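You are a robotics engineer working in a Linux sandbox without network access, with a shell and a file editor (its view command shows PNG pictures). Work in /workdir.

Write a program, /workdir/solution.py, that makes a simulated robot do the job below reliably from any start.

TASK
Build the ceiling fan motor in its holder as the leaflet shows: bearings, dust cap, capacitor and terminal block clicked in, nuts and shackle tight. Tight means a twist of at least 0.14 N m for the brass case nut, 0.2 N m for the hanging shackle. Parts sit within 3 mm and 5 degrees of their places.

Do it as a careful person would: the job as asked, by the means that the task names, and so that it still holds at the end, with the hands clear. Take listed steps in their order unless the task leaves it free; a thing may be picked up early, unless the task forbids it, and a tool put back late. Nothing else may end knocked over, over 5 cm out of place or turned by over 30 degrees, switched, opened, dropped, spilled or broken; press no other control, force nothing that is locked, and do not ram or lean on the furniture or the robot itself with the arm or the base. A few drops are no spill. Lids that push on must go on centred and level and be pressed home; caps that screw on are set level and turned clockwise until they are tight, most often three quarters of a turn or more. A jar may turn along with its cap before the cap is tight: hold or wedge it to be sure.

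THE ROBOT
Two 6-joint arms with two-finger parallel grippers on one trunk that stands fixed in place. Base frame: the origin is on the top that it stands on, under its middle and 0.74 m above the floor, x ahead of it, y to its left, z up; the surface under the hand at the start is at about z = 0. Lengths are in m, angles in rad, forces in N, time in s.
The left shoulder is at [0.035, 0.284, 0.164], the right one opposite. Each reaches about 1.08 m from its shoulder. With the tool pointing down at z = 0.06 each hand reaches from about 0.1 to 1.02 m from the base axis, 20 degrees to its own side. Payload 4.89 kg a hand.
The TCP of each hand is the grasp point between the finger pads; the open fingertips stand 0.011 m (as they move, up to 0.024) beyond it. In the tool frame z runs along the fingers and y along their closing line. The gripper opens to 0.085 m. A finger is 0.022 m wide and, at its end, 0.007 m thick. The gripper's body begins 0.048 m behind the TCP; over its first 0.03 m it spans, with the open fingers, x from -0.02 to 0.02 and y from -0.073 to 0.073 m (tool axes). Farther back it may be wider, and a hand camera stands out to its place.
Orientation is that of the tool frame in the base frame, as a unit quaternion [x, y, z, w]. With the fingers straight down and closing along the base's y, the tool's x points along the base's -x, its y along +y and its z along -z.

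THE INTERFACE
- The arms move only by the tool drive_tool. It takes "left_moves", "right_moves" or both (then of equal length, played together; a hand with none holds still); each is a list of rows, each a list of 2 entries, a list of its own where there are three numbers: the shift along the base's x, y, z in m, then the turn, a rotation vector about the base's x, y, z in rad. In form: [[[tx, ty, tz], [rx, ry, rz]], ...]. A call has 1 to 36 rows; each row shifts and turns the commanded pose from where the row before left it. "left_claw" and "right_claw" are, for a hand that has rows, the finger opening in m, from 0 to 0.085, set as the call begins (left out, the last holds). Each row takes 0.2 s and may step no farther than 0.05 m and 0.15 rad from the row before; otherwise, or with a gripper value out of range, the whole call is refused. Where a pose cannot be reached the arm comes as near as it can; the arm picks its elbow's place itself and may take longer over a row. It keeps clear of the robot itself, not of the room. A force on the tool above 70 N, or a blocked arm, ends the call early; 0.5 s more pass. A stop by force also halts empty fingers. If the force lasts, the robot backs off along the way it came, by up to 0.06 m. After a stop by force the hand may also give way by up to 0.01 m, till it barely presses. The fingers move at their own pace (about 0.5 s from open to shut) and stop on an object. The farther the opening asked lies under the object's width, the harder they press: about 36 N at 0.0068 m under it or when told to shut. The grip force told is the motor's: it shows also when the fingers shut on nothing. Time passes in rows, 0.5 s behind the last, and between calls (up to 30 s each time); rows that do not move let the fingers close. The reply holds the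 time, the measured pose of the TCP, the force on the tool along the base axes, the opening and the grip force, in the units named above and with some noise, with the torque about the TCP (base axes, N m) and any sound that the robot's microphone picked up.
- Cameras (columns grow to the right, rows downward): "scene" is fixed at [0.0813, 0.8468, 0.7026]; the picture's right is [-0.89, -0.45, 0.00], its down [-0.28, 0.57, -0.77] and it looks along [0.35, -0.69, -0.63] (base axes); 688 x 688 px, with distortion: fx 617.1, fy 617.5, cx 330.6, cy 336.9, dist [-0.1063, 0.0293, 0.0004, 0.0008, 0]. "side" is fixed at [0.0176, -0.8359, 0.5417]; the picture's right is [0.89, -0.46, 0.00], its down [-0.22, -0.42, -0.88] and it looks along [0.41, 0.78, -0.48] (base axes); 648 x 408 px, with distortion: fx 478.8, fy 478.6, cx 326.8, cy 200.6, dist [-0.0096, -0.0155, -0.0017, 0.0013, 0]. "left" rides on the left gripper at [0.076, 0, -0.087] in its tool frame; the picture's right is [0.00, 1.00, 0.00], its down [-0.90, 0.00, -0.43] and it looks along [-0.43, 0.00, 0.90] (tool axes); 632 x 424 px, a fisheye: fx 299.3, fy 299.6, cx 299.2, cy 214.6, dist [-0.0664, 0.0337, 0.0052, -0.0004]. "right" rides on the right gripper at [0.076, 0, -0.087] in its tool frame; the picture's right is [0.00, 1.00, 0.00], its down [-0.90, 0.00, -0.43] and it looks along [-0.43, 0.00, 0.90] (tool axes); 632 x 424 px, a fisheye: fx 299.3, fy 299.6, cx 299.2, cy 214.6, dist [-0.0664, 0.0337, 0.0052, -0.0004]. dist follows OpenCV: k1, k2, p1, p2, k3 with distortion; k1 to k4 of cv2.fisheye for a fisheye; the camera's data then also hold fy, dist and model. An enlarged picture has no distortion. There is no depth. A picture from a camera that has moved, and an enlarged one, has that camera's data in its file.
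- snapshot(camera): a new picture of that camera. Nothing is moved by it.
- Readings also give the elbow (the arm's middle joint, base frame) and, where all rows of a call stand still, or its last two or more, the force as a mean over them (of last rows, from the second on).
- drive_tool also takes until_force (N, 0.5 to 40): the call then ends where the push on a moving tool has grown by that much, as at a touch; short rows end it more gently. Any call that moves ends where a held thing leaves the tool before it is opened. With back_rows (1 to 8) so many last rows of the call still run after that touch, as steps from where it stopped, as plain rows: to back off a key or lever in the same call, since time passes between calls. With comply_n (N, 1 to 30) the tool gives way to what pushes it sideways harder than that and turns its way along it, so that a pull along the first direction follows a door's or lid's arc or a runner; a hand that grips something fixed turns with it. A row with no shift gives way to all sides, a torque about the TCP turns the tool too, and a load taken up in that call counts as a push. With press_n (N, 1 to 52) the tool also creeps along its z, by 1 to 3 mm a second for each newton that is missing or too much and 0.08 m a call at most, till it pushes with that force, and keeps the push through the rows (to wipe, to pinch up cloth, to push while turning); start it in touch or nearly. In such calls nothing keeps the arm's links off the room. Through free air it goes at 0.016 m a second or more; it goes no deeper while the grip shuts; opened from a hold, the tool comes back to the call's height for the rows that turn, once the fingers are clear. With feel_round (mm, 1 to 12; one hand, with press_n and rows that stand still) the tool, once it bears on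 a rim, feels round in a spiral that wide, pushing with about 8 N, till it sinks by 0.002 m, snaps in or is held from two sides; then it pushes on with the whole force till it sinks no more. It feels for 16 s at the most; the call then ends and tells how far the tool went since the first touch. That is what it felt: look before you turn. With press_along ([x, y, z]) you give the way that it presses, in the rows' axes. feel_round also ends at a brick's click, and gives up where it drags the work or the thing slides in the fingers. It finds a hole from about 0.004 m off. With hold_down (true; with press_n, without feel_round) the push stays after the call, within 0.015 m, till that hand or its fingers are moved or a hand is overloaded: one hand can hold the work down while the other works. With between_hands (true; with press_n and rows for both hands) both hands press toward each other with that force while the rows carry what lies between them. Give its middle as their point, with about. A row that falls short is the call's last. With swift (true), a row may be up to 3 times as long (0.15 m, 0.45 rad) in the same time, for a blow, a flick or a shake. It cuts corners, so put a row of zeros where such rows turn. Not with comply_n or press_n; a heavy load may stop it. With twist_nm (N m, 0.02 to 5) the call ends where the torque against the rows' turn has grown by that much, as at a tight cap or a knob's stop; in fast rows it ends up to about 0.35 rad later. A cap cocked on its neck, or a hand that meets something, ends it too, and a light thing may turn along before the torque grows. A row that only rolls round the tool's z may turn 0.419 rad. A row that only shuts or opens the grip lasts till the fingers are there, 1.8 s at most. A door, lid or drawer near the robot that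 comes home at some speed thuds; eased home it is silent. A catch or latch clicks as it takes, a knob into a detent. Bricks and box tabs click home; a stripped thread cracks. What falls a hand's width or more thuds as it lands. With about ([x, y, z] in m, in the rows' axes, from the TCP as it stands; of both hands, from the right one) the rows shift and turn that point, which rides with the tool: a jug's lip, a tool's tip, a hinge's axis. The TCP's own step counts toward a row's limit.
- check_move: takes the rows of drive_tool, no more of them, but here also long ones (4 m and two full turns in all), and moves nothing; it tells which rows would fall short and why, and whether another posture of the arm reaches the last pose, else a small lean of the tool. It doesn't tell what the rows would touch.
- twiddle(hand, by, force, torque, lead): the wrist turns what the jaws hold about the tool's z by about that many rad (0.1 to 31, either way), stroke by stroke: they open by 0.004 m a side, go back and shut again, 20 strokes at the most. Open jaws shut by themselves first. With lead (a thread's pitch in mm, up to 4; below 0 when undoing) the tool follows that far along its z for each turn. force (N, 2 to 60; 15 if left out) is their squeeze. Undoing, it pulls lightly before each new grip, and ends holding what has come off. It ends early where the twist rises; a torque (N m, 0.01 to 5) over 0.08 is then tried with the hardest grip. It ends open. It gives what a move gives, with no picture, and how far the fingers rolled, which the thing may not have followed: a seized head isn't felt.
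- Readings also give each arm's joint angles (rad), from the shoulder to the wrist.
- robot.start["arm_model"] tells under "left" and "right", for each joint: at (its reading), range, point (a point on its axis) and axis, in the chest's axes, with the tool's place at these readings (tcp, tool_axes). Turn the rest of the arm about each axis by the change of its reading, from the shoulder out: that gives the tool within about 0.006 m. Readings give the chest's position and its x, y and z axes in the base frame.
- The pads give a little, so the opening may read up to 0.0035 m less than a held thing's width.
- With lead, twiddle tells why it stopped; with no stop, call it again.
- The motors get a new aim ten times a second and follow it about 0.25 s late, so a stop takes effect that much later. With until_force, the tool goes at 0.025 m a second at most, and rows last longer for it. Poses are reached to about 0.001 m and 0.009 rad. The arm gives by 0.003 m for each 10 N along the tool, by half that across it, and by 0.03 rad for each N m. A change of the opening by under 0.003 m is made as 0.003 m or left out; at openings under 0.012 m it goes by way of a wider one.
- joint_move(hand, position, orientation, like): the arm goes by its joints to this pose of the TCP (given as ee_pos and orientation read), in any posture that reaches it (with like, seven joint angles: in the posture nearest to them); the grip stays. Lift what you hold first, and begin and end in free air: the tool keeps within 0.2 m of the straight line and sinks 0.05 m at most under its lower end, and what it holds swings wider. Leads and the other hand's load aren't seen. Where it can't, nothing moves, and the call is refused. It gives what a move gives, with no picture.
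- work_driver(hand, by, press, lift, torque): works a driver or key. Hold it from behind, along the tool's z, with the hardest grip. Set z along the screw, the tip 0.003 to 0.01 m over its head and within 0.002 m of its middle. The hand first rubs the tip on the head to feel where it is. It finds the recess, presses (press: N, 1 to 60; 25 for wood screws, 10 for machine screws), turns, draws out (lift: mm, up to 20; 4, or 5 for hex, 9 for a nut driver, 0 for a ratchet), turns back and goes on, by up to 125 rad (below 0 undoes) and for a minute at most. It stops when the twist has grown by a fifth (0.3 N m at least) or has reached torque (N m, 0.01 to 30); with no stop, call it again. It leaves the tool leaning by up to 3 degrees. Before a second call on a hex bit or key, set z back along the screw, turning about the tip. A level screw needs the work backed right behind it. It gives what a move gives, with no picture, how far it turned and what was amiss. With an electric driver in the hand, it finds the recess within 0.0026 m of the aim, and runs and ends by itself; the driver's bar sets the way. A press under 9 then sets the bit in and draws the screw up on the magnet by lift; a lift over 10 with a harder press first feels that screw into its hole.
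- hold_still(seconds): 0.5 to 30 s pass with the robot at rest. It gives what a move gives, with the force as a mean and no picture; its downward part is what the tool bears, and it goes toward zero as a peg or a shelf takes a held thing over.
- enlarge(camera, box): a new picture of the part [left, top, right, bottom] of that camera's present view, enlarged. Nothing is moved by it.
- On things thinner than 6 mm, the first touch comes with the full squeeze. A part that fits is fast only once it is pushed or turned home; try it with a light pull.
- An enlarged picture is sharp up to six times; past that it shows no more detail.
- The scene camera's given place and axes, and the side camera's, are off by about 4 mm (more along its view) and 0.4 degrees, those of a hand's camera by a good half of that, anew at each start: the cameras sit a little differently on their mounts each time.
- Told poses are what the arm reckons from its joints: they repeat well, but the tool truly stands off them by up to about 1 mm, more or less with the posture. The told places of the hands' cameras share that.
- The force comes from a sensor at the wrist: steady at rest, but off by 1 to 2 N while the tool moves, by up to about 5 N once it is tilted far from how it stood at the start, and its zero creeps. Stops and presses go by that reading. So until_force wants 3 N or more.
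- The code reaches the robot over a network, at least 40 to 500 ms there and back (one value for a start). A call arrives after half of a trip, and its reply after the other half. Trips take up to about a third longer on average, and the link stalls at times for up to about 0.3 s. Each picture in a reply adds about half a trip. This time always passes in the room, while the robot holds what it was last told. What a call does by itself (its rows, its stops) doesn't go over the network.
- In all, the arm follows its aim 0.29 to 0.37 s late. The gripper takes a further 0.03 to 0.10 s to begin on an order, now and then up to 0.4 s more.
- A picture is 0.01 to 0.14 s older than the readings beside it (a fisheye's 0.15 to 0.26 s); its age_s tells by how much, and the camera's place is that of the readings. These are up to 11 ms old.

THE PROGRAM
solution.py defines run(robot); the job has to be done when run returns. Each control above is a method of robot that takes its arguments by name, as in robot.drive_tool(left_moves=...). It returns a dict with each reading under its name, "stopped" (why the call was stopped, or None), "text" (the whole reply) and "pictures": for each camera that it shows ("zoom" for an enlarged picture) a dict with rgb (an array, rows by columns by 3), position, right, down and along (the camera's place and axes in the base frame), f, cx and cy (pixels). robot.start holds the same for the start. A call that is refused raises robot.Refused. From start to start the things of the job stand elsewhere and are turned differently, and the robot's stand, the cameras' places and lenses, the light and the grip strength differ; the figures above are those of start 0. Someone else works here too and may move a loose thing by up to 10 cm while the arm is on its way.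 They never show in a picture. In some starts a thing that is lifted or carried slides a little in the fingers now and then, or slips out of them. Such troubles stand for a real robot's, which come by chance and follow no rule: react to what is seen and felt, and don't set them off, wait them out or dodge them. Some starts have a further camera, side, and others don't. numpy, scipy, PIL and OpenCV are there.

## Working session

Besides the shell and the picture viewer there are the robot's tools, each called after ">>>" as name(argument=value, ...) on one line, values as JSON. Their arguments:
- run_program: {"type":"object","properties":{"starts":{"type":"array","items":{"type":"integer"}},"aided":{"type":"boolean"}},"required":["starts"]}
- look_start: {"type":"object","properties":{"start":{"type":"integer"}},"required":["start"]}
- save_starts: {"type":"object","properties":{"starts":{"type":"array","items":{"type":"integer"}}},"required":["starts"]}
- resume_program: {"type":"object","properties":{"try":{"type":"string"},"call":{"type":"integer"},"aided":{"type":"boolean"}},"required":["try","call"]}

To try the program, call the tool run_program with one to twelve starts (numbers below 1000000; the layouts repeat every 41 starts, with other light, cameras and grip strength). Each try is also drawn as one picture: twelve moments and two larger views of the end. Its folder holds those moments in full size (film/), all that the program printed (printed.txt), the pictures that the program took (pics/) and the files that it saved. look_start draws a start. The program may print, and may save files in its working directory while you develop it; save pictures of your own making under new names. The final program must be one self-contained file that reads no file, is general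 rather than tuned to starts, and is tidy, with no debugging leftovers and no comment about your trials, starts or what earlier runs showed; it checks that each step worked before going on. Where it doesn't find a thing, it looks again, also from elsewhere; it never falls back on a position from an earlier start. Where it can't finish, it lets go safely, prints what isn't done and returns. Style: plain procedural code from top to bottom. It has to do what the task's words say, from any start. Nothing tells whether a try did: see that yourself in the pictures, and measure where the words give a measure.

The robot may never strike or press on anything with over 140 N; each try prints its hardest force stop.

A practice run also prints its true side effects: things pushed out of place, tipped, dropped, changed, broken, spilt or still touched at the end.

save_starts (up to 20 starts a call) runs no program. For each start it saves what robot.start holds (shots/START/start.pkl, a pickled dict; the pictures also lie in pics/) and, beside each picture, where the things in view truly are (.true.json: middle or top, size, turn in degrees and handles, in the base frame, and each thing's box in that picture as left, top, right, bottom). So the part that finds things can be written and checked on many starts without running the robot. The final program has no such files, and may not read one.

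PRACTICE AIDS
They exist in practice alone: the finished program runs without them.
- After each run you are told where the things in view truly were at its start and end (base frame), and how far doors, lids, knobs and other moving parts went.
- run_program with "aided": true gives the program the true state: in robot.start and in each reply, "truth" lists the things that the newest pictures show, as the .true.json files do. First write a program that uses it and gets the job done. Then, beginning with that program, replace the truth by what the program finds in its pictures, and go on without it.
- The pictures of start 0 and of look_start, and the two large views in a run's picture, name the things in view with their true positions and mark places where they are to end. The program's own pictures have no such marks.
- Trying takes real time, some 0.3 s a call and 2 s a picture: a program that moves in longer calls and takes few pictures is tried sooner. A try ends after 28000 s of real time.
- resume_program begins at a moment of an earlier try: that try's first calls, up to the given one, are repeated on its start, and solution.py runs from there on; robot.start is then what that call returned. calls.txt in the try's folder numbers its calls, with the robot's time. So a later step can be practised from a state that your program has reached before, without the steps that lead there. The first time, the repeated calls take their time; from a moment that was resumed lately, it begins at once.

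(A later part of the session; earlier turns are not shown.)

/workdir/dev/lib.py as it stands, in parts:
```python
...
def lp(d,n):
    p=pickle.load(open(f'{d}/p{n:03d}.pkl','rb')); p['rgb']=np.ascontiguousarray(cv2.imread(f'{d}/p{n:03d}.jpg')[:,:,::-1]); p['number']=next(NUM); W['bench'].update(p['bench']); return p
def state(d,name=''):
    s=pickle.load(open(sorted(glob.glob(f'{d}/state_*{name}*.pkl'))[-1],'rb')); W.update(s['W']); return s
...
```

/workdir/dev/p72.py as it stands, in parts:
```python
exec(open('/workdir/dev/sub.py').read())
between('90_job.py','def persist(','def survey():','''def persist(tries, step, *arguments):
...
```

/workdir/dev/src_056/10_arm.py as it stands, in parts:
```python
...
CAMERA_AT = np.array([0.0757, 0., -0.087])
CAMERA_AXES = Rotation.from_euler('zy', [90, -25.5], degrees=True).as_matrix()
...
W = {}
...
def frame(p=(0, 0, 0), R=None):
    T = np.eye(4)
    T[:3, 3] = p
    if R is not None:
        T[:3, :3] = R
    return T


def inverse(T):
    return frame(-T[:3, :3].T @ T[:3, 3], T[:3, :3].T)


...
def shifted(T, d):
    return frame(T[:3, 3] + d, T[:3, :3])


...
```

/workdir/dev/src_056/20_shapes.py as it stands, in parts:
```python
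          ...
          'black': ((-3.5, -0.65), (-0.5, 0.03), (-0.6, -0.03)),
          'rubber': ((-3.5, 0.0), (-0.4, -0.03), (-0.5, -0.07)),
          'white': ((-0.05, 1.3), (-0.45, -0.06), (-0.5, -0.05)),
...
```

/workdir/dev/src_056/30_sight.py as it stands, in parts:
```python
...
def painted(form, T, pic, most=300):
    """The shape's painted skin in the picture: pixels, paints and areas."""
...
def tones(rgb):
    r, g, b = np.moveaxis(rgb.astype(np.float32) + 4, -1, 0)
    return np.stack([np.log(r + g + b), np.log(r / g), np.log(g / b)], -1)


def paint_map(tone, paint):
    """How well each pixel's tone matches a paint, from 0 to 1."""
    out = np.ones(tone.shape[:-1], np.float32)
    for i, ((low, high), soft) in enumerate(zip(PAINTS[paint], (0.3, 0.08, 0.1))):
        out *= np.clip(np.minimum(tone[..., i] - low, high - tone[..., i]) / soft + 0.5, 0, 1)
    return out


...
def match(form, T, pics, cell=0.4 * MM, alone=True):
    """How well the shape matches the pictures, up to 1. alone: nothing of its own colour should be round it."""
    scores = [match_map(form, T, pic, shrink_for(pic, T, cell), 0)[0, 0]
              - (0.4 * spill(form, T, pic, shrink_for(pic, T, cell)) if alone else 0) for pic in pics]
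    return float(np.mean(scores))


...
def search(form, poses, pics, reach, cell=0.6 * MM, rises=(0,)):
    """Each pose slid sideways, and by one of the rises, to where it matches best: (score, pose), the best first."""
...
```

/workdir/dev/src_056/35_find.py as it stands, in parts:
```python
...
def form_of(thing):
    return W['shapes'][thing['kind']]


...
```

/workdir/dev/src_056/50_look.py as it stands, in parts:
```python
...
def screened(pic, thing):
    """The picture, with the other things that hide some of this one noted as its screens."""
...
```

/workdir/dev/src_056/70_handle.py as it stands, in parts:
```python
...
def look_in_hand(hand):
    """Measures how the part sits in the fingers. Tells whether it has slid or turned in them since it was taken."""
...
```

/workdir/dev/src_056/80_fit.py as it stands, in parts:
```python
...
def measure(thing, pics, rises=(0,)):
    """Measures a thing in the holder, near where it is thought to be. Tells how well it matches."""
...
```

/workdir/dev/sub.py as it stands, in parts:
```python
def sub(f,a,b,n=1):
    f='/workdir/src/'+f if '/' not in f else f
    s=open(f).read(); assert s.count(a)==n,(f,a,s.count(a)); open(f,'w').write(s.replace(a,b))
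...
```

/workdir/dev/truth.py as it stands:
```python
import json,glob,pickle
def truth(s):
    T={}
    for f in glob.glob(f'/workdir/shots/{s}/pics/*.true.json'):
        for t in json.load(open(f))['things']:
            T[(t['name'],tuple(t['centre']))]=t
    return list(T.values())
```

```bash
cd /workdir && sed -n 95,379p src/50_look.py
```

```text
def note_stand(stator):
    """Notes the wooden stand that a stator hides beneath it."""
    W['things'] = [thing for thing in W['things'] if thing['kind'] != 'stand']
    W['things'].append(dict(kind='stand', T=frame(stator['T'][:3, 3] * (1, 1, 0))))


def add_found(wanted, pics):
    """Looks for the wanted kinds in the pictures and notes them as loose parts."""
    for group in SEARCH_ORDER:
        if group == ['washer'] and not known('tray'):
            washers = find(['washer'] * 2, pics, W['things'])
            W['things'] += find(['tray'], pics, W['things'] + washers) + find(['stand'], pics, W['things'])
            if known('stator') and not known('stand'):
                note_stand(known('stator')[0])
        W['things'] += [dict(thing, loose=True) for thing in find([kind for kind in wanted if kind in group], pics, W['things'])]


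def known(kind):
    return [thing for thing in W['things'] if thing['kind'] == kind]


def forget(thing):
    W['things'] = [other for other in W['things'] if other is not thing]


def screened(pic, thing):
    """The picture, with the other things that hide some of this one noted as its screens."""
    points, screens = thinned(cloud_of(thing), 60), pic['screens'][:1]
    for other in W['things']:
        near = norm(middle_of(other) - middle_of(thing)) < form_of(other)['size'] + form_of(thing)['size'] + 0.06
        if near and other is not thing and other['kind'] not in PIECE_OF.get(thing['kind'], ()):
            faces = moved(other['T'], form_of(other)['faces'])
            if hidden(pic['eye'], points + 0.001 * UP, faces).mean() > 0.03:
                screens = screens + [faces]
    return dict(pic, screens=screens)


def unobstructed(eye, thing):
    """The share of the thing that no other thing hides from there."""
    points, share = thinned(cloud_of(thing), 30) + 0.002 * UP, 1.
    line = np.linspace(middle_of(thing), eye, 12)
    for other in W['things']:
        if other is not thing and norm(line - middle_of(other)).min() < form_of(other)['size'] + form_of(thing)['size']:
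            share -= hidden(moved(inverse(other['T']), eye), moved(inverse(other['T']), points), form_of(other)['faces']).mean()
    return share


def hand_costs(point):
    """How far it goes against the grain to use each hand at this point."""
    return {hand: 3 * max(0., point[1] * MIRROR[hand][1] + 0.03) + 0.15 * (W['parked'][hand] is not None) for hand in HANDS}


def close_ups(thing, size):
    """Two pictures of the thing from near by, from directions that differ."""
    point, boxes, costs = middle_of(thing), hand_boxes(0.085), hand_costs(middle_of(thing))
    options = []
    for side, park, yaw in product(HANDS, range(len(PARKS)), np.arange(12) * np.pi / 6):
        away = abs(rotvec(downward(yaw) @ tool(side)[:3, :3].T)[2])
        away += 8 * abs(thing['T'][:3, 2] @ level(yaw + np.pi / 2)) ** 2 * (thing['kind'] == 'capacitor')
        cost = costs[side] + 0.3 * (W['parked'][OTHER[side]] != park) + 0.1 * away
        for lean, far in product((0, 0.3, 0.55, 0.8), (0, 0.07, 0.14)):
            slants = (lean * 0.6 - 0.08, lean * 0.3 + 0.5)
            options += [(cost + lean + 12 * far + extra, side, park, yaw, lean, far, np.add(slants, shift))
                        for extra, shift in ((0, (0, 0)), (0.7, (0.3, 0.2)), (0.7, (0, -0.2)))]
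    arounds = {(side, park): scene(side, park=park) for side in HANDS for park in range(len(PARKS))}
    best = (np.inf,)
    for cost, side, park, yaw, lean, far, slants in sorted(options, key=lambda option: option[0]):
        if cost > best[0]:
            break
        poses = [view_pose(downward(yaw, lean), point, 0.185 + 0.8 * size + far, slant) for slant in slants]
        around = arounds[side, park]
        if all(arm_room(side, T, boxes, around) is not None and room_at(T, boxes, around) > 0.02 for T in poses):
            cost += 2 * sum(1 - unobstructed(moved(T, CAMERA_AT), thing) for T in poses)
            best = min(best, (cost, side, park, poses), key=lambda item: item[0])
    if best[0] == np.inf:
        raise Trouble(f"no view of the {thing['kind']}")
    _, side, park, poses = best
    make_way(side, park)
    pics = []
    for T in poses:
        travel(side, T, claw=0.085)
        pics.append(photo(side, point, size))
    return pics


def leaning_axes(kind):
    """All ways a part may lie or lean, some 15 degrees apart."""
    tips = [np.zeros(3)] + [level(a * 2 * np.pi / n) * angle for angle, n in ((0.27, 6), (0.55, 12), (0.8, 12)) for a in range(n)]
    kept, round_part = [], kind not in ('shackle', 'terminal block', 'carrier plate')
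    ways = KINDS[kind][3] + [(ON_SIDE, 360, 0)] * (kind == 'canopy')
    for i, tip in enumerate(tips if round_part else tips[:7]):
        for way, period, _ in ways if round_part or i == 0 else ways[:1]:
            for R in rest_axes(way, period):
                R = rot(tip) @ R
                nearest = max((abs(R[:, 2] @ K[:, 2]) if kind in REVERSIBLE else R[:, 2] @ K[:, 2] for K in kept), default=0)
                if not round_part or nearest < 0.975:
                    kept.append(R)
    return kept


def best_pose(kind, axes, middle, pics, reach, tries):
    """The best match in the pictures of a part with one of these axes, round the middle: (score, pose)."""
    form = W['shapes']['mirroring washer' if kind == 'washer' else kind]
    poses = [frame(middle - R @ form['middle'], R) for R in axes]
    best, coarse = (-1, None), 2.5 if form['size'] > 0.04 and len(axes) > 3 else 1
    for _, T in search(form, poses, pics, reach, 0.8 * coarse * MM, np.arange(-14, 15, 2) * MM)[:tries]:
        for scale in sorted({coarse, 1}, reverse=True):
            T = search(form, [T], pics, 2 * scale * MM, 0.5 * scale * MM, np.arange(-3, 4) * scale * MM)[0][1]
            T = fit(form, T, pics, (2, 2, 2, 6, 6, 6), reaches=scale * np.array([1.5, 1, 0.7, 0.5, 0.35, 0.25]))
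        best = max(best, (match(form, T, pics), T), key=lambda item: item[0])
    return best


def strays(kind, pics):
    """Matches for a part that leans or lies on top of things, at places where the pictures agree that its paint gathers."""
    spread, (x, y, _) = KINDS[kind][1] * MM, on_level(pics[0], np.array(pics[0]['rgb'].shape[:2]) / 2, 0)
    grid = np.moveaxis(np.mgrid[x - 0.24:x + 0.24:0.003, y - 0.26:y + 0.26:0.003, 0.008:0.14:0.018], 0, -1)
    cue = np.sort([map_coordinates(paint_cue(kind, pic, open_view(pic, [], False))[0], (project(pic, grid).T[::-1] - 1.5) / 4,
                                   order=1).T for pic in pics], 0)[:2].mean(0)
    small, span = W['shapes'][kind]['size'] < 0.04, int(spread / 0.002) + 3
    peaks = (cue == maximum_filter(cue, (span, span, 5 if small else 1))) & (cue > 0.02)
    spots, axes, found = grid[peaks][np.argsort(-cue[peaks])], leaning_axes(kind), []
    for spot in [spot for spot in spots if within_reach(kind, spot, 0.15)][:24 if small else 8]:
        views = [pic for pic in pics if in_view(pic, spot, 20)]
        if len(views) > 1:
            score, T = best_pose(kind, axes, spot, views, 0.004 + spread, 3)
            found.append(dict(kind=kind, T=T, score=score))
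    return found


def lay_flat(thing, pics):
    """Puts a part that was measured as lying nearly flat on something exactly so."""
    form, T = form_of(thing), thing['T']
    ups = [rot(way)[2] * sign for way, _, _ in KINDS[thing['kind']][3] for sign in (1, -1)]
    if thing['kind'] not in KEYED and len(ups) > 2:
        ups.append(unit(T[2, :3] * (1, 1, 0)))
    up = max(ups, key=lambda up: up @ T[2, :3])
    if up @ T[2, :3] > np.cos(0.07):
        T = turned(T, swing(T[:3, :3] @ up, UP), middle_of(thing))
        low = (form['cloud'] @ up).min() + T[2, 3]
        others = [other for other in W['things'] if other is not thing]
        drop = min((z - low for z in supports(middle_of(thing), others)), key=abs)
        T = shifted(T, drop * UP * (abs(drop) < 0.0025))
        thing['T'] = fit(form, T, pics, (1, 1, 0.02, 0.02, 0.02, 2), reaches=(0.7, 0.5, 0.35, 0.25))


def turned_to_marks(marks, T, pics, span):
    """The pose turned about its own axis, by up to span degrees, to where the pictures show its holes or studs."""
    form = W['shapes'][marks]
    poses = [T @ frame(R=rot(angle * UP)) for angle in np.radians(np.arange(-span, span + 0.1, 0.5))]
    T = max(poses, key=lambda T: sum(match_map(form, T, pic, shrink_for(pic, T, 0.7 * MM), 0)[0, 0] for pic in pics))
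    return fit(form, T, pics, (0.01, 0.01, 0.01, 0.01, 0.01, 1), T[:3, :3], reaches=(0.7, 0.5, 0.35))


def red_end_first(T, pics):
    """The capacitor's pose, or that pose end for end, whichever has its red end where the pictures show it."""
    form = W['shapes']['capacitor']

    def merit(T):
        redness = 0
        for pic in pics:
            uv, paint, area = painted(form, T, pic, 2000)
            red = paint == list(PAINTS).index('copper')
            if red.any():
                redness += slide_sum(layer(pic, 1, 'copper'), uv[red], area[red, None], 1, 0)[0, 0] - 0.5 * area[red].sum()
        return match(form, T, pics) + redness / (20 * MM) ** 2

    return max((T, fit(form, T @ frame(38 * MM * UP, rot(ON_HEAD)), pics, (1, 1, 1, 2, 2, 2))), key=merit)


def sort_brass(thing, found):
    """Nuts and the spacer look alike from afar. Puts right what is noted of the others, now that this one is found."""
    others = [other for other in W['things'] if other.get('loose') and other['kind'] in BRASS and other is not thing]
    twins = [other for other in others if norm(middle_of(other) - middle_of(found)) < 0.008]
    doubles = [other for other in others if other['kind'] == found['kind'] != thing['kind'] and not other.get('sure')]
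    for twin in twins:
        forget(twin)
    if doubles and not twins:
        min(doubles, key=lambda other: other['score'])['kind'] = thing['kind']


def inspect(thing):
    """Measures a loose part's pose, and its kind, from near by. Tells whether it was there."""
    kind, middle, small = thing['kind'], middle_of(thing), form_of(thing)['size'] < 0.04
    pics = close_ups(thing, form_of(thing)['size'] + 0.016)
    pics = [screened(pic, thing) if small else pic for pic in pics]
    axes = [rot([0, 0, yaw]) @ thing['T'][:3, :3] for yaw in (0, -0.15, 0.15)]
    score, T = best_pose(kind, axes, middle, pics, 0.01, 2)
    if score < (0.72 if small else 0.6):
        for other in BRASS if kind in BRASS and not fitted('spacer') else (kind,):
            rival = best_pose(other, leaning_axes(other), middle, pics, 0.012, 6)
            if rival[0] > score + 0.02:
                (score, T), kind = rival, other
    if kind == 'dust cap':
        turned_over = best_pose(kind, [T[:3, :3] @ rot(ON_HEAD)], middle, pics, 0.01, 2)
        score, T = max((score, T), turned_over, key=lambda item: item[0] - 0.12 * item[1][2, 2])
    found = dict(kind=kind, T=red_end_first(T, pics) if kind == 'capacitor' else T, score=score, sure=True)
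    foreign = past_tape(middle_of(found)) > 0.015
    if score < (0.65 if foreign else 0.55 if kind == 'washer' else 0.42) or cloud_of(found)[:, 2].min() < -0.005:
        return False
    if kind in BRASS:
        sort_brass(thing, found)
    if foreign:
        W['surroundings'] = W['surroundings'][norm((W['surroundings'] - middle_of(found))[:, :2]) > 0.09]
    thing.update(found)
    lay_flat(thing, pics)
    if kind == 'cover':
        thing['T'] = turned_to_marks('holes', thing['T'], pics, 60)
    if kind == 'stator' and ON_STAND / 2 < thing['T'][2, 3] < 2 * ON_STAND and tilt_of(thing['T']) < 0.1:
        note_stand(thing)
    for tray in known('tray') if kind == 'washer' else ():
        across, _, height = moved(inverse(tray['T']), middle_of(thing)) / MM - (RAIL, 0, 0)
        if abs(across) < 8 and 18 < height < 24:
            tray['T'] = tray['T'] @ frame((across * MM, 0, 0))
            W['perches'].append(middle_of(thing) - 0.001 * UP)
    return True


def place_over(spot):
    """The hand and the place for a picture from above that shows the spot."""
    return min(HANDS, key=hand_costs(spot).get), max(spot[0], 0.22), spot[1]


def look_near(thing, spot):
    """Forgets where a part was that has dropped or been moved, and looks for it round the spot."""
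    forget(thing)
    W['last_seen'], (hand, x, y) = spot, place_over(spot)
    make_way(hand, 1)
    pics = from_above(hand, x, y)
    for found in find([thing['kind']], pics, W['things']) if pics else ():
        log('found near', found['kind'], round(found['score'], 2), mm(middle_of(found)))
        W['things'] += [dict(found, loose=True, chosen=1)] * (found['score'] > 0.5)


def confirmed(thing, kind):
    """Inspects a part, and looks for it if it is not there. Tells whether it is there and of this kind."""
    if not inspect(thing):
        look_near(thing, middle_of(thing))
        return False
    return thing['kind'] == kind


def accounted_for(thing):
    """Tells whether another small part is known to be where this one seems to be."""
    return any(other is not thing and norm(middle_of(other) - middle_of(thing)) < 0.35 * form_of(other)['size'] < 0.014
               for other in W['things'])


def sightings(kind):
    """Matches for a part from all over the bench, from where it was last seen outwards. The doubtful ones come last."""
    near, doubtful = W['last_seen'], []
    places = sorted(survey_places(), key=lambda place: norm(near[:2] - place[1:]))
    for hand, x, y in [place_over(near)] + places:
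        make_way(hand, 1)
        pics = [pic for ahead, aside in ((0, 0), (0.07, 0.06), (0.07, -0.06)) for pic in from_above(hand, x + ahead, y + aside)]
        for thing in sorted(find([kind], pics, W['things']) + strays(kind, pics) if pics else [], key=lambda thing: -thing['score']):
            if thing['score'] > 0.5 and not accounted_for(thing):
                yield thing
            elif thing['score'] > 0.3 and not accounted_for(thing):
                doubtful.append(thing)
    yield from sorted(doubtful, key=lambda thing: -thing['score'])[:12]


def locate(kind):
    """A loose part of this kind, measured from near by. If none is where it was, the bench is searched again."""
    for thing in known('spacer') if kind == 'nut' else ():
        thing['kind'] = 'nut' if thing['loose'] else 'spacer'
    for _ in range(4):
        loose = [thing for thing in known(kind) if thing.get('loose')]
        if loose:
            thing = max(loose, key=lambda thing: thing['score'] + (thing['T'][2, 2] > 0.95) + thing.get('chosen', 0))
            if confirmed(thing, kind):
                return thing
    tried = []
    for thing in sightings(kind):
        if all(norm(middle_of(thing) - spot) > 0.008 for spot in tried):
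            log('found again', kind, round(thing['score'], 2), mm(middle_of(thing)), deg(tilt_of(thing['T'])))
            tried.append(middle_of(thing))
            thing['loose'] = True
            W['things'].append(thing)
            if not inspect(thing) or accounted_for(thing):
                forget(thing)
            elif thing['kind'] == kind:
                return thing
    raise Lost(f'the {kind} cannot be found')
```

```bash
cd /workdir && grep -h "inspect sleeve" runs/04[5-9]_start*/log.txt runs/05*_start*/log.txt | sed -E 's/^\[[^]]*\] //' | awk '{print}' | sed -E 's/inspect sleeve -> //; s/p[0-9]+ //' | sort -k2,2n | head -24; echo; for d in runs/04[5-9]_start* runs/05*_start*; do awk '/located sleeve/{f=1} /located canopy/{f=0} f' $d/log.txt | grep -E "in hand" | sed -E 's/^\[[0-9]+ [0-9]+s\] //' ; done | sort -k4,4n | head -12
```

```text
NOT THERE 0.81 [548.3, -302.3, 13.5] moved 0.0 tilt 0.0 
NOT THERE 0.88 [349.1, -458.6, 13.5] moved 0.0 tilt 0.0 
sleeve 0.65 [513.1, -345.7, 9.4] moved 0.5 tilt 90.0 true-est [-1.1, 0.7, -0.4]
sleeve 0.76 [334.2, -187.9, 13.5] moved 1.1 tilt 0.0 true-est [-0.2, -0.1, 0.5]
sleeve 0.77 [284.1, -417.6, 13.5] moved 0.4 tilt 0.0 
sleeve 0.77 [301.0, -341.2, 13.5] moved 0.4 tilt 0.0 true-est [0.0, -0.8, 0.5]
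sleeve 0.77 [301.3, -341.9, 13.5] moved 0.5 tilt 0.0 true-est [-0.3, -0.1, 0.5]
sleeve 0.77 [515.4, -561.2, 13.5] moved 0.1 tilt 0.0 true-est [-0.4, -0.8, 0.5]
sleeve 0.78 [182.4, -376.1, 25.5] moved 1.1 tilt 0.0 true-est [0.6, 0.1, 0.5]
sleeve 0.78 [207.1, -285.6, 13.5] moved 0.5 tilt 0.0 
sleeve 0.78 [225.1, -232.5, 13.5] moved 0.4 tilt 0.0 
sleeve 0.78 [275.6, -277.7, 13.5] moved 0.1 tilt 0.0 true-est [0.4, -0.3, 0.5]
sleeve 0.78 [283.8, -417.9, 13.5] moved 0.9 tilt 0.0 
sleeve 0.78 [425.9, -448.7, 13.5] moved 0.3 tilt 0.0 
sleeve 0.78 [574.4, -470.1, 13.5] moved 0.3 tilt 0.0 true-est [-0.4, 0.1, 0.5]
sleeve 0.79 [207.5, -387.9, 13.5] moved 1.1 tilt 0.0 true-est [-0.5, -0.1, 0.5]
sleeve 0.79 [216.8, -310.2, 13.5] moved 0.3 tilt 0.0 
sleeve 0.79 [322.8, -341.3, 13.5] moved 0.3 tilt 0.0 
sleeve 0.79 [341.1, -426.1, 13.5] moved 0.6 tilt 0.0 
sleeve 0.79 [341.2, -329.0, 9.4] moved 1.1 tilt 90.0 
sleeve 0.79 [527.1, -376.0, 13.5] moved 0.7 tilt 0.0 
sleeve 0.79 [556.3, -420.7, 13.5] moved 0.5 tilt 0.0 true-est [-0.3, -0.3, 0.5]
sleeve 0.8 [251.2, -450.6, 13.5] moved 0.5 tilt 0.0 true-est [-0.2, -0.4, 0.5]
sleeve 0.8 [295.0, -249.5, 9.4] moved 1.0 tilt 90.0 true-est [1.0, -0.5, -0.4]

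in hand p184 0.16 (0.25, 2, [-0.3, -1.0, -0.2], [0.0, 0.0, 0.0]) (0.56, 11, [-8.6, 1.1, 5.9], [0.3, 4.8, 0.2])
in hand p237 0.65 (0.79, 31, [0.5, 0.5, 0.4], [-0.1, 0.0, -0.1]) (0.79, 32, [2.2, 0.5, -2.0], [-0.2, -0.0, -0.1])
in hand p266 0.66 (0.66, 21, [0.0, -0.4, 0.0], [-0.0, -0.0, -0.0]) (0.65, 22, [-3.3, -0.3, 5.1], [-0.2, 0.0, -0.1])
in hand p211 0.71 (0.77, 38, [-0.2, 0.3, -0.1], [0.0, -0.0, 0.0]) (0.81, 46, [-1.9, 0.3, 2.4], [0.1, -0.2, 0.2])
in hand p192 0.73 0.78 1 [-0.2, 0.2, -0.1] [0.1, -0.0, 0.1]
in hand p200 0.73 (0.73, 29, [0.2, -0.2, 0.2], [-0.0, 0.0, -0.0]) (0.83, 32, [-0.8, 0.0, -0.6], [-0.7, -6.2, -0.6])
in hand p203 0.73 (0.84, 40, [-0.0, -0.7, -0.0], [0.0, 0.0, 0.0]) (0.85, 41, [-1.9, -0.7, 2.4], [0.1, -0.4, 0.0])
in hand p212 0.74 0.82 1 [0.4, -0.3, 0.3] [0.0, 0.0, 0.0]
in hand p182 0.75 (0.77, 33, [0.1, 0.4, 0.1], [0.2, 0.0, 0.2]) (0.76, 33, [-1.5, 0.4, 2.6], [0.5, 0.0, 0.4])
in hand p194 0.75 0.75 1 [-0.1, 0.5, -0.1] [0.1, 0.0, 0.1]
in hand p211 0.75 (0.8, 33, [0.3, -0.3, 0.3], [0.1, 0.0, 0.1]) (0.8, 33, [0.4, -0.3, 0.3], [0.1, 0.2, 0.1])
in hand p224 0.75 0.8 1 [-0.2, 0.2, -0.1] [-0.0, 0.0, -0.0]
```

```bash
cd /workdir && sed -n '/located terminal/,$p' runs/056_start33/log.txt | cut -c1-200 | head -40; sed -n 60,190p src/10_arm.py
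```

```text
[984 2747s] located terminal block 250 0.75 [160.5, -384.6, 8.5] 0.0
[984 2747s] drag terminal block inf right 0.0 [160.2, -384.7, 16.7] [-0.0, -35.0, 0.0]
[984 2747s] TROUBLE the fingers have no room at the terminal block 
[984 2747s] == checkpoint recovered real 2895s cpu 202s
[988 2754s] inspect terminal block -> terminal block p252 0.72 [160.3, -384.7, 8.5] moved 0.2 tilt 0.0 
[988 2754s] located terminal block 252 0.72 [160.3, -384.7, 8.5] 0.0
[988 2754s] drag terminal block inf right 0.0 [160.0, -384.8, 16.7] [-0.0, -35.0, 0.0]
[988 2754s] TROUBLE the fingers have no room at the terminal block 
[988 2754s] == checkpoint recovered real 2903s cpu 205s
[992 2761s] inspect terminal block -> terminal block p254 0.75 [160.4, -384.9, 8.5] moved 0.2 tilt 0.0 
[992 2761s] located terminal block 254 0.75 [160.4, -384.9, 8.5] 0.0
[992 2761s] drag terminal block inf right 0.0 [160.1, -384.9, 16.7] [-0.0, -35.0, 0.0]
[992 2761s] TROUBLE the fingers have no room at the terminal block 
[992 2761s] == checkpoint recovered real 2910s cpu 206s
[996 2768s] inspect terminal block -> terminal block p256 0.75 [160.4, -384.7, 8.5] moved 0.1 tilt 0.0 
[996 2768s] located terminal block 256 0.75 [160.4, -384.7, 8.5] 0.0
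[996 2768s] drag terminal block inf right 0.0 [160.1, -384.8, 16.7] [-0.0, -35.0, 0.0]
[996 2768s] TROUBLE the fingers have no room at the terminal block 
[996 2768s] == checkpoint recovered real 2916s cpu 208s
[1014 2813s] things [('canopy', 0.8, [154.9, 194.4, 35.3]), ('capacitor', 0.85, [246.1, 260.0, 12.9]), ('sleeve', 0.71, [155.7, -166.5, 13.4]), ('terminal block', 0.69, [160.3, -386.1, 8.7]), ('shackl
[1018 2828s] inspect terminal block -> terminal block p266 0.76 [160.5, -385.1, 8.4] moved 1.1 tilt 0.0 
[1018 2828s] located terminal block 266 0.76 [160.5, -385.1, 8.4] 0.0
[1018 2828s] drag terminal block inf right 0.0 [160.2, -385.2, 16.7] [-0.0, -35.0, 0.0]
[1018 2828s] TROUBLE the fingers have no room at the terminal block 
[1018 2828s] == checkpoint recovered real 2962s cpu 220s
[1022 2835s] inspect terminal block -> terminal block p268 0.76 [160.4, -385.3, 8.5] moved 0.2 tilt 0.0 
[1022 2835s] located terminal block 268 0.76 [160.4, -385.3, 8.5] 0.0
[1022 2835s] drag terminal block inf right 0.0 [160.0, -385.4, 16.7] [-0.0, -35.0, 0.0]
[1022 2835s] TROUBLE the fingers have no room at the terminal block 
[1022 2835s] == checkpoint recovered real 2969s cpu 222s
[1026 2842s] inspect terminal block -> terminal block p270 0.74 [160.6, -385.2, 8.4] moved 0.2 tilt 0.0 
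[1026 2842s] located terminal block 270 0.74 [160.6, -385.2, 8.4] 0.0
[1026 2842s] drag terminal block inf right 0.0 [160.2, -385.3, 16.7] [-0.0, -35.0, 0.0]
[1026 2842s] TROUBLE the fingers have no room at the terminal block 
[1026 2842s] == checkpoint recovered real 2976s cpu 224s
[1030 2849s] inspect terminal block -> terminal block p272 0.75 [160.6, -385.3, 8.4] moved 0.1 tilt 0.0 
[1030 2849s] located terminal block 272 0.75 [160.6, -385.3, 8.4] 0.0
[1030 2849s] drag terminal block inf right 0.0 [160.2, -385.4, 16.7] [-0.0, -35.0, 0.0]
[1030 2849s] TROUBLE the fingers have no room at the terminal block 
[1030 2849s] == checkpoint recovered real 2982s cpu 226s
    return np.array([np.cos(angle), np.sin(angle), 0.])


def frame(p=(0, 0, 0), R=None):
    T = np.eye(4)
    T[:3, 3] = p
    if R is not None:
        T[:3, :3] = R
    return T


def inverse(T):
    return frame(-T[:3, :3].T @ T[:3, 3], T[:3, :3].T)


def moved(T, points):
    return points @ T[:3, :3].T + T[:3, 3]


def shifted(T, d):
    return frame(T[:3, 3] + d, T[:3, :3])


def turned(T, v, about=None):
    about = T[:3, 3] if about is None else about
    return frame(about + rot(v) @ (T[:3, 3] - about), rot(v) @ T[:3, :3])


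def swing(a, b):
    """The shortest turn that takes direction a to direction b, as a rotation vector."""
    n = cross(a, b)
    return (unit(n) if norm(n) > 1e-9 else np.array([1., 0, 0])) * np.arctan2(norm(n), a @ b)


def heading(v):
    return np.arctan2(v[1], v[0])


def tilt_of(T):
    return np.arccos(np.clip(T[2, 2], -1, 1))


def downward(yaw, lean=0.):
    """Tool axes with the fingers down, leaning towards yaw. At a positive lean the camera is on the upper side."""
    return rot([0, 0, yaw]) @ rot([0, np.pi - lean, 0]) @ rot([0, 0, np.pi])


# ---------------------------------------------------------------- the arms' shape

def joints_for(hand, T):
    """The joint angles for a pose of the tool; None if it is out of reach."""
    m = MIRROR[hand]
    z, x = T[:3, 2] * m, T[:3, 0] * m
    w = T[:3, 3] * m - 0.242 * z - SHOULDER
    r = np.hypot(w[0], w[1])
    if r < 0.15:
        return None
    q1 = heading(w) - np.arcsin(0.134 / r)
    ahead, side = level(q1), level(q1 + np.pi / 2)
    u = unit(cross(z, side))
    a, b = (w - 0.1 * u) @ ahead, (w - 0.1 * u)[2]
    c = (a * a + b * b - 0.425 ** 2 - 0.392 ** 2) / (2 * 0.425 * 0.392)
    if abs(c) > 1:
        return None
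    q3 = np.arccos(c)
    q2 = np.arctan2(a, b) - np.arctan2(0.392 * np.sin(q3), 0.425 + 0.392 * c)
    q = np.array([q1, q2, q3, q2 + q3 + np.arctan2(u[2], u @ ahead), np.arccos(z @ side),
                  np.arctan2(x @ cross(u, z), -x @ u)])
    return q if np.all(q > JOINT_LOW) and np.all(q < JOINT_HIGH) else None


def arm_at(hand, q):
    """The tool's frame, and balls (x, y, z, radius) that fill the arm: 28 for its links, then 12 for its wrist."""
    ahead, side = level(q[0]), level(q[0] + np.pi / 2)
    elbow = SHOULDER + 0.425 * (ahead * np.sin(q[1]) + UP * np.cos(q[1]))
    wrist = elbow + 0.392 * (ahead * np.sin(q[1] + q[2]) + UP * np.cos(q[1] + q[2]))
    u = ahead * np.cos(q[3] - q[1] - q[2]) + UP * np.sin(q[3] - q[1] - q[2])
    z = side * np.cos(q[4]) + cross(side, u) * np.sin(q[4])
    x = cross(u, z) * np.sin(q[5]) - u * np.cos(q[5])
    w = wrist + 0.134 * side + 0.1 * u
    links = [(SHOULDER - 0.14 * UP, SHOULDER + 0.01 * UP, 0.072, 4),
             (SHOULDER + 0.06 * side, SHOULDER + 0.16 * side, 0.066, 4),
             (0.9 * SHOULDER + 0.1 * elbow + 0.138 * side, elbow + 0.138 * side, 0.058, 9),
             (elbow + 0.01 * side, elbow + 0.16 * side, 0.064, 3),
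             (0.9 * elbow + 0.1 * wrist, 0.15 * elbow + 0.85 * wrist, 0.046, 8),
             (wrist - 0.02 * side, wrist + 0.09 * side, 0.047, 4),
             (w - 0.125 * u, w - 0.04 * u, 0.047, 3),
             (w - 0.025 * z, w + 0.09 * z, 0.045, 5)]
    m = MIRROR[hand]
    balls = np.vstack([np.c_[np.linspace(a, b, n) * m, np.full(n, r)] for a, b, r, n in links])
    return frame((w + 0.242 * z) * m, np.c_[x * m, cross(z * m, x * m), z * m]), balls


def finger_reach(width):
    """How far the fingertips stand beyond the TCP at this opening."""
    return 0.0243 - 0.05715 + np.sqrt(0.05715 ** 2 - ((width - 0.012) / 2) ** 2)


def hand_boxes(width, shut=None):
    """Low and high corners of boxes that fill the hand while it shuts from width to shut. The pads come first."""
    shut = width if shut is None else shut
    tip, root = finger_reach(shut) / MM, finger_reach(width) / MM - 37.5
    a, b = shut / 2 / MM, width / 2 / MM
    finger = [(-11, a, root, 11, b + 7, tip), (-8, a + 7, root, 8, b + 14, tip - 6),
              (-14, a + 1, root - 22, 14, b + 36, root + 4)]
    boxes = [box for x0, y0, z0, x1, y1, z1 in finger
             for box in ((x0, y0, z0, x1, y1, z1), (x0, -y1, z0, x1, -y0, z1))]
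    span = 67 + b / 5
    boxes += [(-21, -span, -100, 21, span, -46), (-21, a - 8, -50, 21, b + 20, root - 8),
              (-21, -b - 20, -50, 21, 8 - a, root - 8), (-40, -32, -160, 40, 32, -98), (-26, -41, -160, 26, 41, -98),
              (-58, -22, -122, -30, 22, -80), (62, -17, -116, 101, 17, -79), (38, -8, -128, 75, 8, -100)]
    return np.array(boxes).reshape(-1, 2, 3) * MM


def box_gaps(boxes, points):
    """Distance of every point from every box."""
    middle, half = np.float32([boxes.mean(1), (boxes[:, 1] - boxes[:, 0]) / 2])[..., None]
    squares = 0
    for i, along in enumerate(np.ascontiguousarray(points.T, np.float32)):
        squares = squares + np.maximum(abs(along - middle[:, i]) - half[:, i], 0) ** 2
    return np.sqrt(squares)


def ball_gap(a, b):
    return (norm(a[:, None, :3] - b[:, :3]) - a[:, None, 3] - b[:, 3]).min()


def own_gap(T, balls, boxes):
    """How near the hand and wrist come to their own arm."""
    hand = box_gaps(boxes, moved(inverse(T), balls[:28, :3])) - balls[:28, 3]
    return min(hand.min(), ball_gap(balls[32:], balls[:17]))
```

```bash
cd /workdir && grep -n "sleeve" src/20_shapes.py src/35_find.py; cat > dev/t91.py <<'EOF'
exec(open('/workdir/dev/lib.py').read())
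import re
def log(*a): pass
for d in sys.argv[1:]:
    t=open(d+'/log.txt').read()
    m=re.search(r'\] sight shaft p(\d+)[^\n]*\n(?:[^\n]*\n){1,12}?[^\n]*in hand p(\d+)[^\n]*\n(?:[^\n]*\n){1,5}?\[(\d+) \d+s\] == checkpoint sleeve_in[^\n]*\n(?:[^\n]*\n){0,2}?[^\n]*sight sleeve p(\d+)',t)
    if not m: continue
    state(d,f'{int(m.group(3)):04d}_sleeve_in'); th=[t for t in W['held'].values()][0]; W['held']={}
    row=[]
    for n in (int(m.group(4)),int(m.group(1))):
        pics=[lp(d,n),lp(d,n+1)]
        th['T']=th['home']; sc=measure(th,pics,np.arange(-2,9)); form=form_of(th)
        pics=[screened(p,th) for p in pics]
        tn=[]
        for p in pics:
            uv,paint,area=painted(form,th['T'],p); u,v=np.round(uv).astype(int).T
            tn.append(tones(cv2.GaussianBlur(p['rgb'],(0,0),1.5))[v,u]-W['bench'][p['hand']])
        tn=np.vstack(tn); row.append((round(sc,2),np.median(tn,0).round(2).tolist(),round(float(paint_map(tn,'rubber').mean()),2),round(float(paint_map(tn,'black').mean()),2)))
    print(os.path.basename(d),*row)
EOF
python3 dev/t91.py runs/05[236]_start*
```

```text
src/20_shapes.py:148:        'sleeve': ([lathe((5.8, 0, 'rubber'), (9.4, 0, 'black'), (9.4, 27, 'rubber'), (5.8, 27, 'black'), (5.15, 26.3),
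src/35_find.py:25:         'sleeve': ('black', 7, 15, [(UPRIGHT, 0, 0), (ON_SIDE, 180, 0)]),
052_start41 (0.82, [-1.2000000476837158, -0.1599999964237213, -0.23999999463558197], 1.0, 0.98) (0.39, [-0.6499999761581421, -0.27000001072883606, -0.46000000834465027], 0.74, 0.49)
052_start43 (0.75, [-0.9599999785423279, -0.17000000178813934, -0.25999999046325684], 0.9, 0.84) (0.5, [-0.3700000047683716, -0.25, -0.4399999976158142], 0.79, 0.2)
052_start44 (0.82, [-0.8600000143051147, -0.15000000596046448, -0.25999999046325684], 1.0, 0.95) (0.6, [-0.3400000035762787, -0.23999999463558197, -0.4399999976158142], 0.91, 0.23)
052_start45 (0.79, [-1.0199999809265137, -0.1599999964237213, -0.25], 0.97, 0.94) (0.48, [-0.5, -0.25, -0.4699999988079071], 0.66, 0.26)
052_start46 (0.82, [-1.1799999475479126, -0.1599999964237213, -0.25999999046325684], 0.98, 0.96) (0.44, [-0.44999998807907104, -0.27000001072883606, -0.4699999988079071], 0.68, 0.16)
052_start47 (0.81, [-0.949999988079071, -0.14000000059604645, -0.25999999046325684], 0.97, 0.93) (0.5, [-0.4399999976158142, -0.23999999463558197, -0.44999998807907104], 0.75, 0.24)
052_start48 (0.8, [-0.8700000047683716, -0.14000000059604645, -0.23000000417232513], 0.97, 0.95) (0.55, [-0.41999998688697815, -0.25999999046325684, -0.46000000834465027], 0.71, 0.21)
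052_start49 (0.77, [-0.8299999833106995, -0.18000000715255737, -0.25], 0.98, 0.75) (0.48, [-0.36000001430511475, -0.25999999046325684, -0.4399999976158142], 0.73, 0.17)
052_start50 (0.81, [-1.1799999475479126, -0.17000000178813934, -0.25], 1.0, 0.99) (0.35, [-0.5, -0.28999999165534973, -0.5099999904632568], 0.46, 0.19)
052_start54 (0.78, [-1.0, -0.17000000178813934, -0.25], 0.94, 0.85) (0.53, [-0.3400000035762787, -0.23999999463558197, -0.4300000071525574], 0.78, 0.11)
052_start55 (0.83, [-1.0099999904632568, -0.15000000596046448, -0.23000000417232513], 0.98, 0.95) (0.54, [-0.44999998807907104, -0.25, -0.46000000834465027], 0.79, 0.18)
052_start59 (0.82, [-1.0700000524520874, -0.1599999964237213, -0.25999999046325684], 0.98, 0.95) (0.51, [-0.4300000071525574, -0.25999999046325684, -0.46000000834465027], 0.75, 0.11)
053_start21 (0.76, [-0.9599999785423279, -0.17000000178813934, -0.25999999046325684], 0.9, 0.83) (0.43, [-0.46000000834465027, -0.27000001072883606, -0.4699999988079071], 0.6, 0.18)
053_start22 (0.79, [-0.9800000190734863, -0.1599999964237213, -0.25999999046325684], 0.98, 0.86) (0.56, [-0.3499999940395355, -0.25, -0.4399999976158142], 0.84, 0.11)
053_start23 (0.82, [-1.0399999618530273, -0.1599999964237213, -0.25999999046325684], 0.98, 0.96) (0.49, [-0.44999998807907104, -0.25999999046325684, -0.46000000834465027], 0.72, 0.14)
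053_start24 (0.8, [-1.2000000476837158, -0.15000000596046448, -0.2199999988079071], 0.99, 0.97) (0.34, [-0.5699999928474426, -0.2800000011920929, -0.4699999988079071], 0.74, 0.32)
053_start25 (0.8, [-0.8700000047683716, -0.15000000596046448, -0.25], 0.98, 0.89) (0.53, [-0.3100000023841858, -0.23000000417232513, -0.4300000071525574], 0.85, 0.19)
053_start27 (0.78, [-1.0800000429153442, -0.1599999964237213, -0.25], 0.93, 0.93) (0.49, [-0.5400000214576721, -0.25, -0.4699999988079071], 0.61, 0.36)
053_start28 (0.79, [-0.949999988079071, -0.17000000178813934, -0.25999999046325684], 0.98, 0.92) (0.51, [-0.38999998569488525, -0.23999999463558197, -0.4399999976158142], 0.75, 0.14)
053_start29 (0.79, [-1.0700000524520874, -0.17000000178813934, -0.25999999046325684], 0.99, 0.98) (0.54, [-0.4300000071525574, -0.23999999463558197, -0.4300000071525574], 0.86, 0.16)
053_start30 (0.82, [-1.0099999904632568, -0.17000000178813934, -0.25], 0.99, 0.96) (0.61, [-0.49000000953674316, -0.23999999463558197, -0.4300000071525574], 0.94, 0.27)
053_start31 (0.81, [-1.0, -0.1599999964237213, -0.27000001072883606], 0.99, 0.94) (0.59, [-0.5099999904632568, -0.25, -0.4300000071525574], 0.9, 0.32)
056_start32 (0.55, [-0.5099999904632568, -0.23000000417232513, -0.4300000071525574], 0.88, 0.31) (0.58, [-0.5, -0.23999999463558197, -0.4399999976158142], 0.89, 0.37)
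056_start34 (0.79, [-1.0, -0.1599999964237213, -0.25999999046325684], 0.96, 0.91) (0.55, [-0.25, -0.23000000417232513, -0.41999998688697815], 0.77, 0.09)
056_start35 (0.81, [-1.1299999952316284, -0.18000000715255737, -0.27000001072883606], 0.99, 0.99) (0.44, [-0.5099999904632568, -0.27000001072883606, -0.47999998927116394], 0.63, 0.27)
056_start36 (0.8, [-0.9700000286102295, -0.1599999964237213, -0.25], 0.98, 0.9) (0.61, [-0.5699999928474426, -0.23999999463558197, -0.41999998688697815], 0.93, 0.38)
056_start37 (0.78, [-1.0399999618530273, -0.15000000596046448, -0.25], 0.94, 0.91) (0.53, [-0.3400000035762787, -0.23999999463558197, -0.4300000071525574], 0.76, 0.1)
056_start38 (0.81, [-1.100000023841858, -0.1599999964237213, -0.25999999046325684], 0.98, 0.96) (0.52, [-0.38999998569488525, -0.25999999046325684, -0.46000000834465027], 0.69, 0.2)
056_start39 (0.76, [-1.0800000429153442, -0.1599999964237213, -0.25], 0.99, 0.97) (0.5, [-0.4699999988079071, -0.25999999046325684, -0.46000000834465027], 0.76, 0.25)
056_start40 (0.79, [-0.8799999952316284, -0.1599999964237213, -0.23999999463558197], 0.99, 0.95) (0.51, [-0.33000001311302185, -0.25, -0.44999998807907104], 0.74, 0.14)
056_start61 (0.81, [-1.0199999809265137, -0.17000000178813934, -0.25999999046325684], 0.99, 0.93) (0.48, [-0.47999998927116394, -0.27000001072883606, -0.4699999988079071], 0.69, 0.22)
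056_start65 (0.81, [-0.9700000286102295, -0.1599999964237213, -0.23999999463558197], 1.0, 0.92) (0.23, [-0.30000001192092896, -0.28999999165534973, -0.49000000953674316], 0.53, 0.02)
056_start67 (0.81, [-0.9599999785423279, -0.17000000178813934, -0.25999999046325684], 0.97, 0.88) (0.44, [-0.3700000047683716, -0.25999999046325684, -0.4699999988079071], 0.66, 0.17)
```

```bash
cd /workdir && grep -n "'rubber'" src/*.py | cut -c1-140; python3 - <<'EOF'
exec(open('/workdir/dev/sub.py').read())
sub('20_shapes.py',"'rubber': ((-3.5, 0.0), (-0.4, -0.03), (-0.5, -0.07)),","'rubber': ((-3.5, -0.1), (-0.4, -0.03), (-0.34, -0.07)),")
EOF
sed -i 's/row.append((round(sc,2),np.median(tn,0).round(2).tolist(),/row.append((round(sc,2),/' dev/t91.py; python3 dev/t91.py runs/05[236]_start* | awk '{printf "%s | ", $0; if (NR%3==0) print ""}'
```

```text
src/20_shapes.py:71:          'rubber': ((-3.5, 0.0), (-0.4, -0.03), (-0.5, -0.07)),
src/20_shapes.py:148:        'sleeve': ([lathe((5.8, 0, 'rubber'), (9.4, 0, 'black'), (9.4, 27, 'rubber'), (5.8, 27, 'black'), (5.15, 26.3),
052_start41 (0.82, 0.98, 0.98) (0.24, 0.05, 0.49) | 052_start43 (0.75, 0.88, 0.84) (0.26, 0.06, 0.13) | 052_start44 (0.82, 0.98, 0.95) (0.28, 0.05, 0.23) | 
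052_start45 (0.79, 0.93, 0.94) (0.26, 0.05, 0.26) | 052_start46 (0.82, 0.97, 0.96) (0.26, 0.04, 0.19) | 052_start47 (0.8, 0.96, 0.93) (0.24, 0.04, 0.24) | 
052_start48 (0.8, 0.97, 0.95) (0.25, 0.08, 0.13) | 052_start49 (0.77, 0.93, 0.75) (0.24, 0.04, 0.17) | 052_start50 (0.8, 0.92, 0.99) (0.23, 0.01, 0.46) | 
052_start54 (0.78, 0.9, 0.85) (0.25, 0.04, 0.11) | 052_start55 (0.83, 0.97, 0.95) (0.25, 0.06, 0.18) | 052_start59 (0.82, 0.97, 0.95) (0.23, 0.04, 0.12) | 
053_start21 (0.74, 0.86, 0.83) (0.24, 0.03, 0.18) | 053_start22 (0.79, 0.96, 0.86) (0.27, 0.06, 0.1) | 053_start23 (0.82, 0.97, 0.96) (0.24, 0.04, 0.14) | 
053_start24 (0.8, 0.97, 0.97) (0.23, 0.07, 0.32) | 053_start25 (0.8, 0.95, 0.89) (0.24, 0.06, 0.15) | 053_start27 (0.78, 0.93, 0.93) (0.29, 0.09, 0.24) | 
053_start28 (0.79, 0.96, 0.92) (0.25, 0.07, 0.14) | 053_start29 (0.78, 0.89, 0.98) (0.23, 0.08, 0.23) | 053_start30 (0.82, 0.97, 0.96) (0.27, 0.07, 0.27) | 
053_start31 (0.8, 0.96, 0.94) (0.25, 0.07, 0.25) | 056_start32 (0.23, 0.07, 0.31) (0.27, 0.04, 0.37) | 056_start34 (0.77, 0.84, 0.91) (0.25, 0.05, 0.16) | 
056_start35 (0.78, 0.87, 0.99) (0.24, 0.05, 0.27) | 056_start36 (0.8, 0.97, 0.9) (0.25, 0.08, 0.32) | 056_start37 (0.78, 0.92, 0.91) (0.33, 0.08, 0.14) | 
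056_start38 (0.81, 0.97, 0.96) (0.26, 0.01, 0.15) | 056_start39 (0.76, 0.97, 0.97) (0.26, 0.07, 0.25) | 056_start40 (0.79, 0.98, 0.95) (0.3, 0.06, 0.14) | 
056_start61 (0.81, 0.96, 0.93) (0.27, 0.05, 0.22) | 056_start65 (0.81, 0.94, 0.92) (0.13, 0.09, 0.02) | 056_start67 (0.81, 0.94, 0.88) (0.22, 0.03, 0.17) | 
```

```bash
cd /workdir && cat > dev/t92.py <<'EOF'
exec(open('/workdir/dev/lib.py').read())
import re
LOG=[]
def log(*a): LOG.append(a)
def holding(hand): pass
for d in sys.argv[1:]:
    t=open(d+'/log.txt').read()
    m=re.search(r'hover sleeve p(\d+) \[([^\]]*)\][^\n]*\n(?:[^\n]*\n){1,12}?[^\n]*in hand p(\d+) ([^\n]*)\n(?:[^\n]*\n){1,5}?\[(\d+) \d+s\] == checkpoint sleeve_in',t)
    if not m: continue
    state(d,f'{int(m.group(5)):04d}_sleeve_in'); hand,th=list(W['held'].items())[0]
    pic=lp(d,int(m.group(3))); TT=shifted(pic['told']@inverse(frame(CAMERA_AT,CAMERA_AXES)),W['offset'][hand])
    tool=lambda h:TT; photo=lambda *a:pic
    look_in_hand(hand); l=LOG[-1]
    hp=lp(d,int(m.group(1)))
    print(os.path.basename(d),'in hand',l[3][:2],l[4][:2],'was',re.findall(r'\((-?[\d.]+), ',m.group(4)),'hover',round(match(form_of(th),th['T'],[hp],alone=False),2),'was',m.group(2))
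EOF
python3 dev/t92.py runs/05[236]_start* 2>&1 | cut -c1-150
```

```text
052_start41 in hand (0.86, 49) (0.83, 48) was ['0.87', '0.84'] hover 0.0 was 0.93 0.93
052_start43 in hand (0.66, 21) (0.68, 22) was ['0.66', '0.65'] hover 0.86 was 0.86 0.87
052_start44 in hand (0.87, 37) (0.87, 38) was ['0.87', '0.87'] hover 0.89 was 0.89 0.89
052_start45 in hand (0.85, 37) (0.84, 39) was ['0.85', '0.84'] hover 0.87 was 0.87 0.87
052_start46 in hand (0.85, 36) (0.86, 40) was ['0.84', '0.84'] hover 0.88 was 0.88 0.88
052_start47 in hand (0.83, 37) (0.86, 37) was ['0.85', '0.87'] hover 0.87 was 0.87 0.87
052_start48 in hand (0.83, 32) (0.82, 34) was ['0.83', '0.82'] hover 0.89 was 0.89 0.89
052_start49 in hand (0.81, 34) (0.82, 36) was ['0.82', '0.83'] hover 0.87 was 0.87 0.87
052_start50 in hand (0.79, 40) (0.81, 46) was ['0.77', '0.81'] hover 0.83 was 0.83 0.83
052_start54 in hand (0.74, 30) (0.8, 31) was ['0.73', '0.83'] hover 0.87 was 0.87 0.87
052_start55 in hand (0.81, 37) (0.81, 38) was ['0.81', '0.82'] hover 0.87 was 0.86 0.86
052_start59 in hand (0.84, 40) (0.84, 41) was ['0.84', '0.85'] hover 0.88 was 0.88 0.87
053_start21 in hand (0.87, 39) (0.86, 39) was ['0.87', '0.86'] hover 0.87 was 0.87 0.87
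053_start22 in hand (0.81, 32) (0.82, 33) was ['0.81', '0.82'] hover 0.86 was 0.86 0.86
053_start23 in hand (0.83, 36) (0.86, 38) was ['0.82', '0.83'] hover 0.84 was 0.84 0.86
053_start24 in hand (0.87, 48) (0.87, 49) was ['0.88', '0.87'] hover 0.7 was 0.7 0.7
053_start25 in hand (0.85, 38) (0.85, 39) was ['0.85', '0.84'] hover 0.0 was 0.02 0.01
053_start27 in hand (0.8, 34) (0.8, 33) was ['0.8', '0.8'] hover 0.86 was 0.86 0.86
053_start28 in hand (0.81, 36) (0.79, 35) was ['0.8', '0.76'] hover 0.89 was 0.88 0.89
053_start29 in hand (0.78, 31) (0.78, 31) was ['0.79', '0.79'] hover 0.87 was 0.87 0.87
053_start30 in hand (0.77, 34) (0.75, 33) was ['0.77', '0.76'] hover 0.88 was 0.88 0.88
053_start31 in hand (0.77, 31) (0.78, 32) was ['0.76', '0.79'] hover 0.86 was 0.86 0.86
056_start32 in hand (0.1, -5) (0.2, 0) was ['0.25', '0.56'] hover 0.86 was 0.86 0.86
056_start34 in hand (0.8, 31) (0.82, 32) was ['0.82', '0.83'] hover 0.85 was 0.86 0.86
056_start35 in hand (0.81, 34) (0.83, 36) was ['0.83', '0.84'] hover 0.85 was 0.86 0.86
056_start36 in hand (0.81, 34) (0.79, 36) was ['0.81', '0.79'] hover 0.86 was 0.86 0.86
056_start37 in hand (0.87, 39) (0.85, 39) was ['0.87', '0.86'] hover 0.9 was 0.9 0.9
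056_start38 in hand (0.82, 36) (0.85, 37) was ['0.82', '0.84'] hover 0.87 was 0.87 0.87
056_start39 in hand (0.84, 38) (0.85, 39) was ['0.85', '0.85'] hover 0.88 was 0.88 0.88
056_start40 in hand (0.84, 31) (0.84, 32) was ['0.84', '0.83'] hover 0.85 was 0.85 0.85
056_start61 in hand (0.84, 36) (0.88, 38) was ['0.83', '0.88'] hover 0.85 was 0.85 0.87
056_start65 in hand (0.81, 40) (0.85, 46) was ['0.81', '0.88'] hover 0.7 was 0.7 0.7
056_start67 in hand (0.88, 37) (0.86, 39) was ['0.87', '0.86'] hover 0.88 was 0.88 0.88
```

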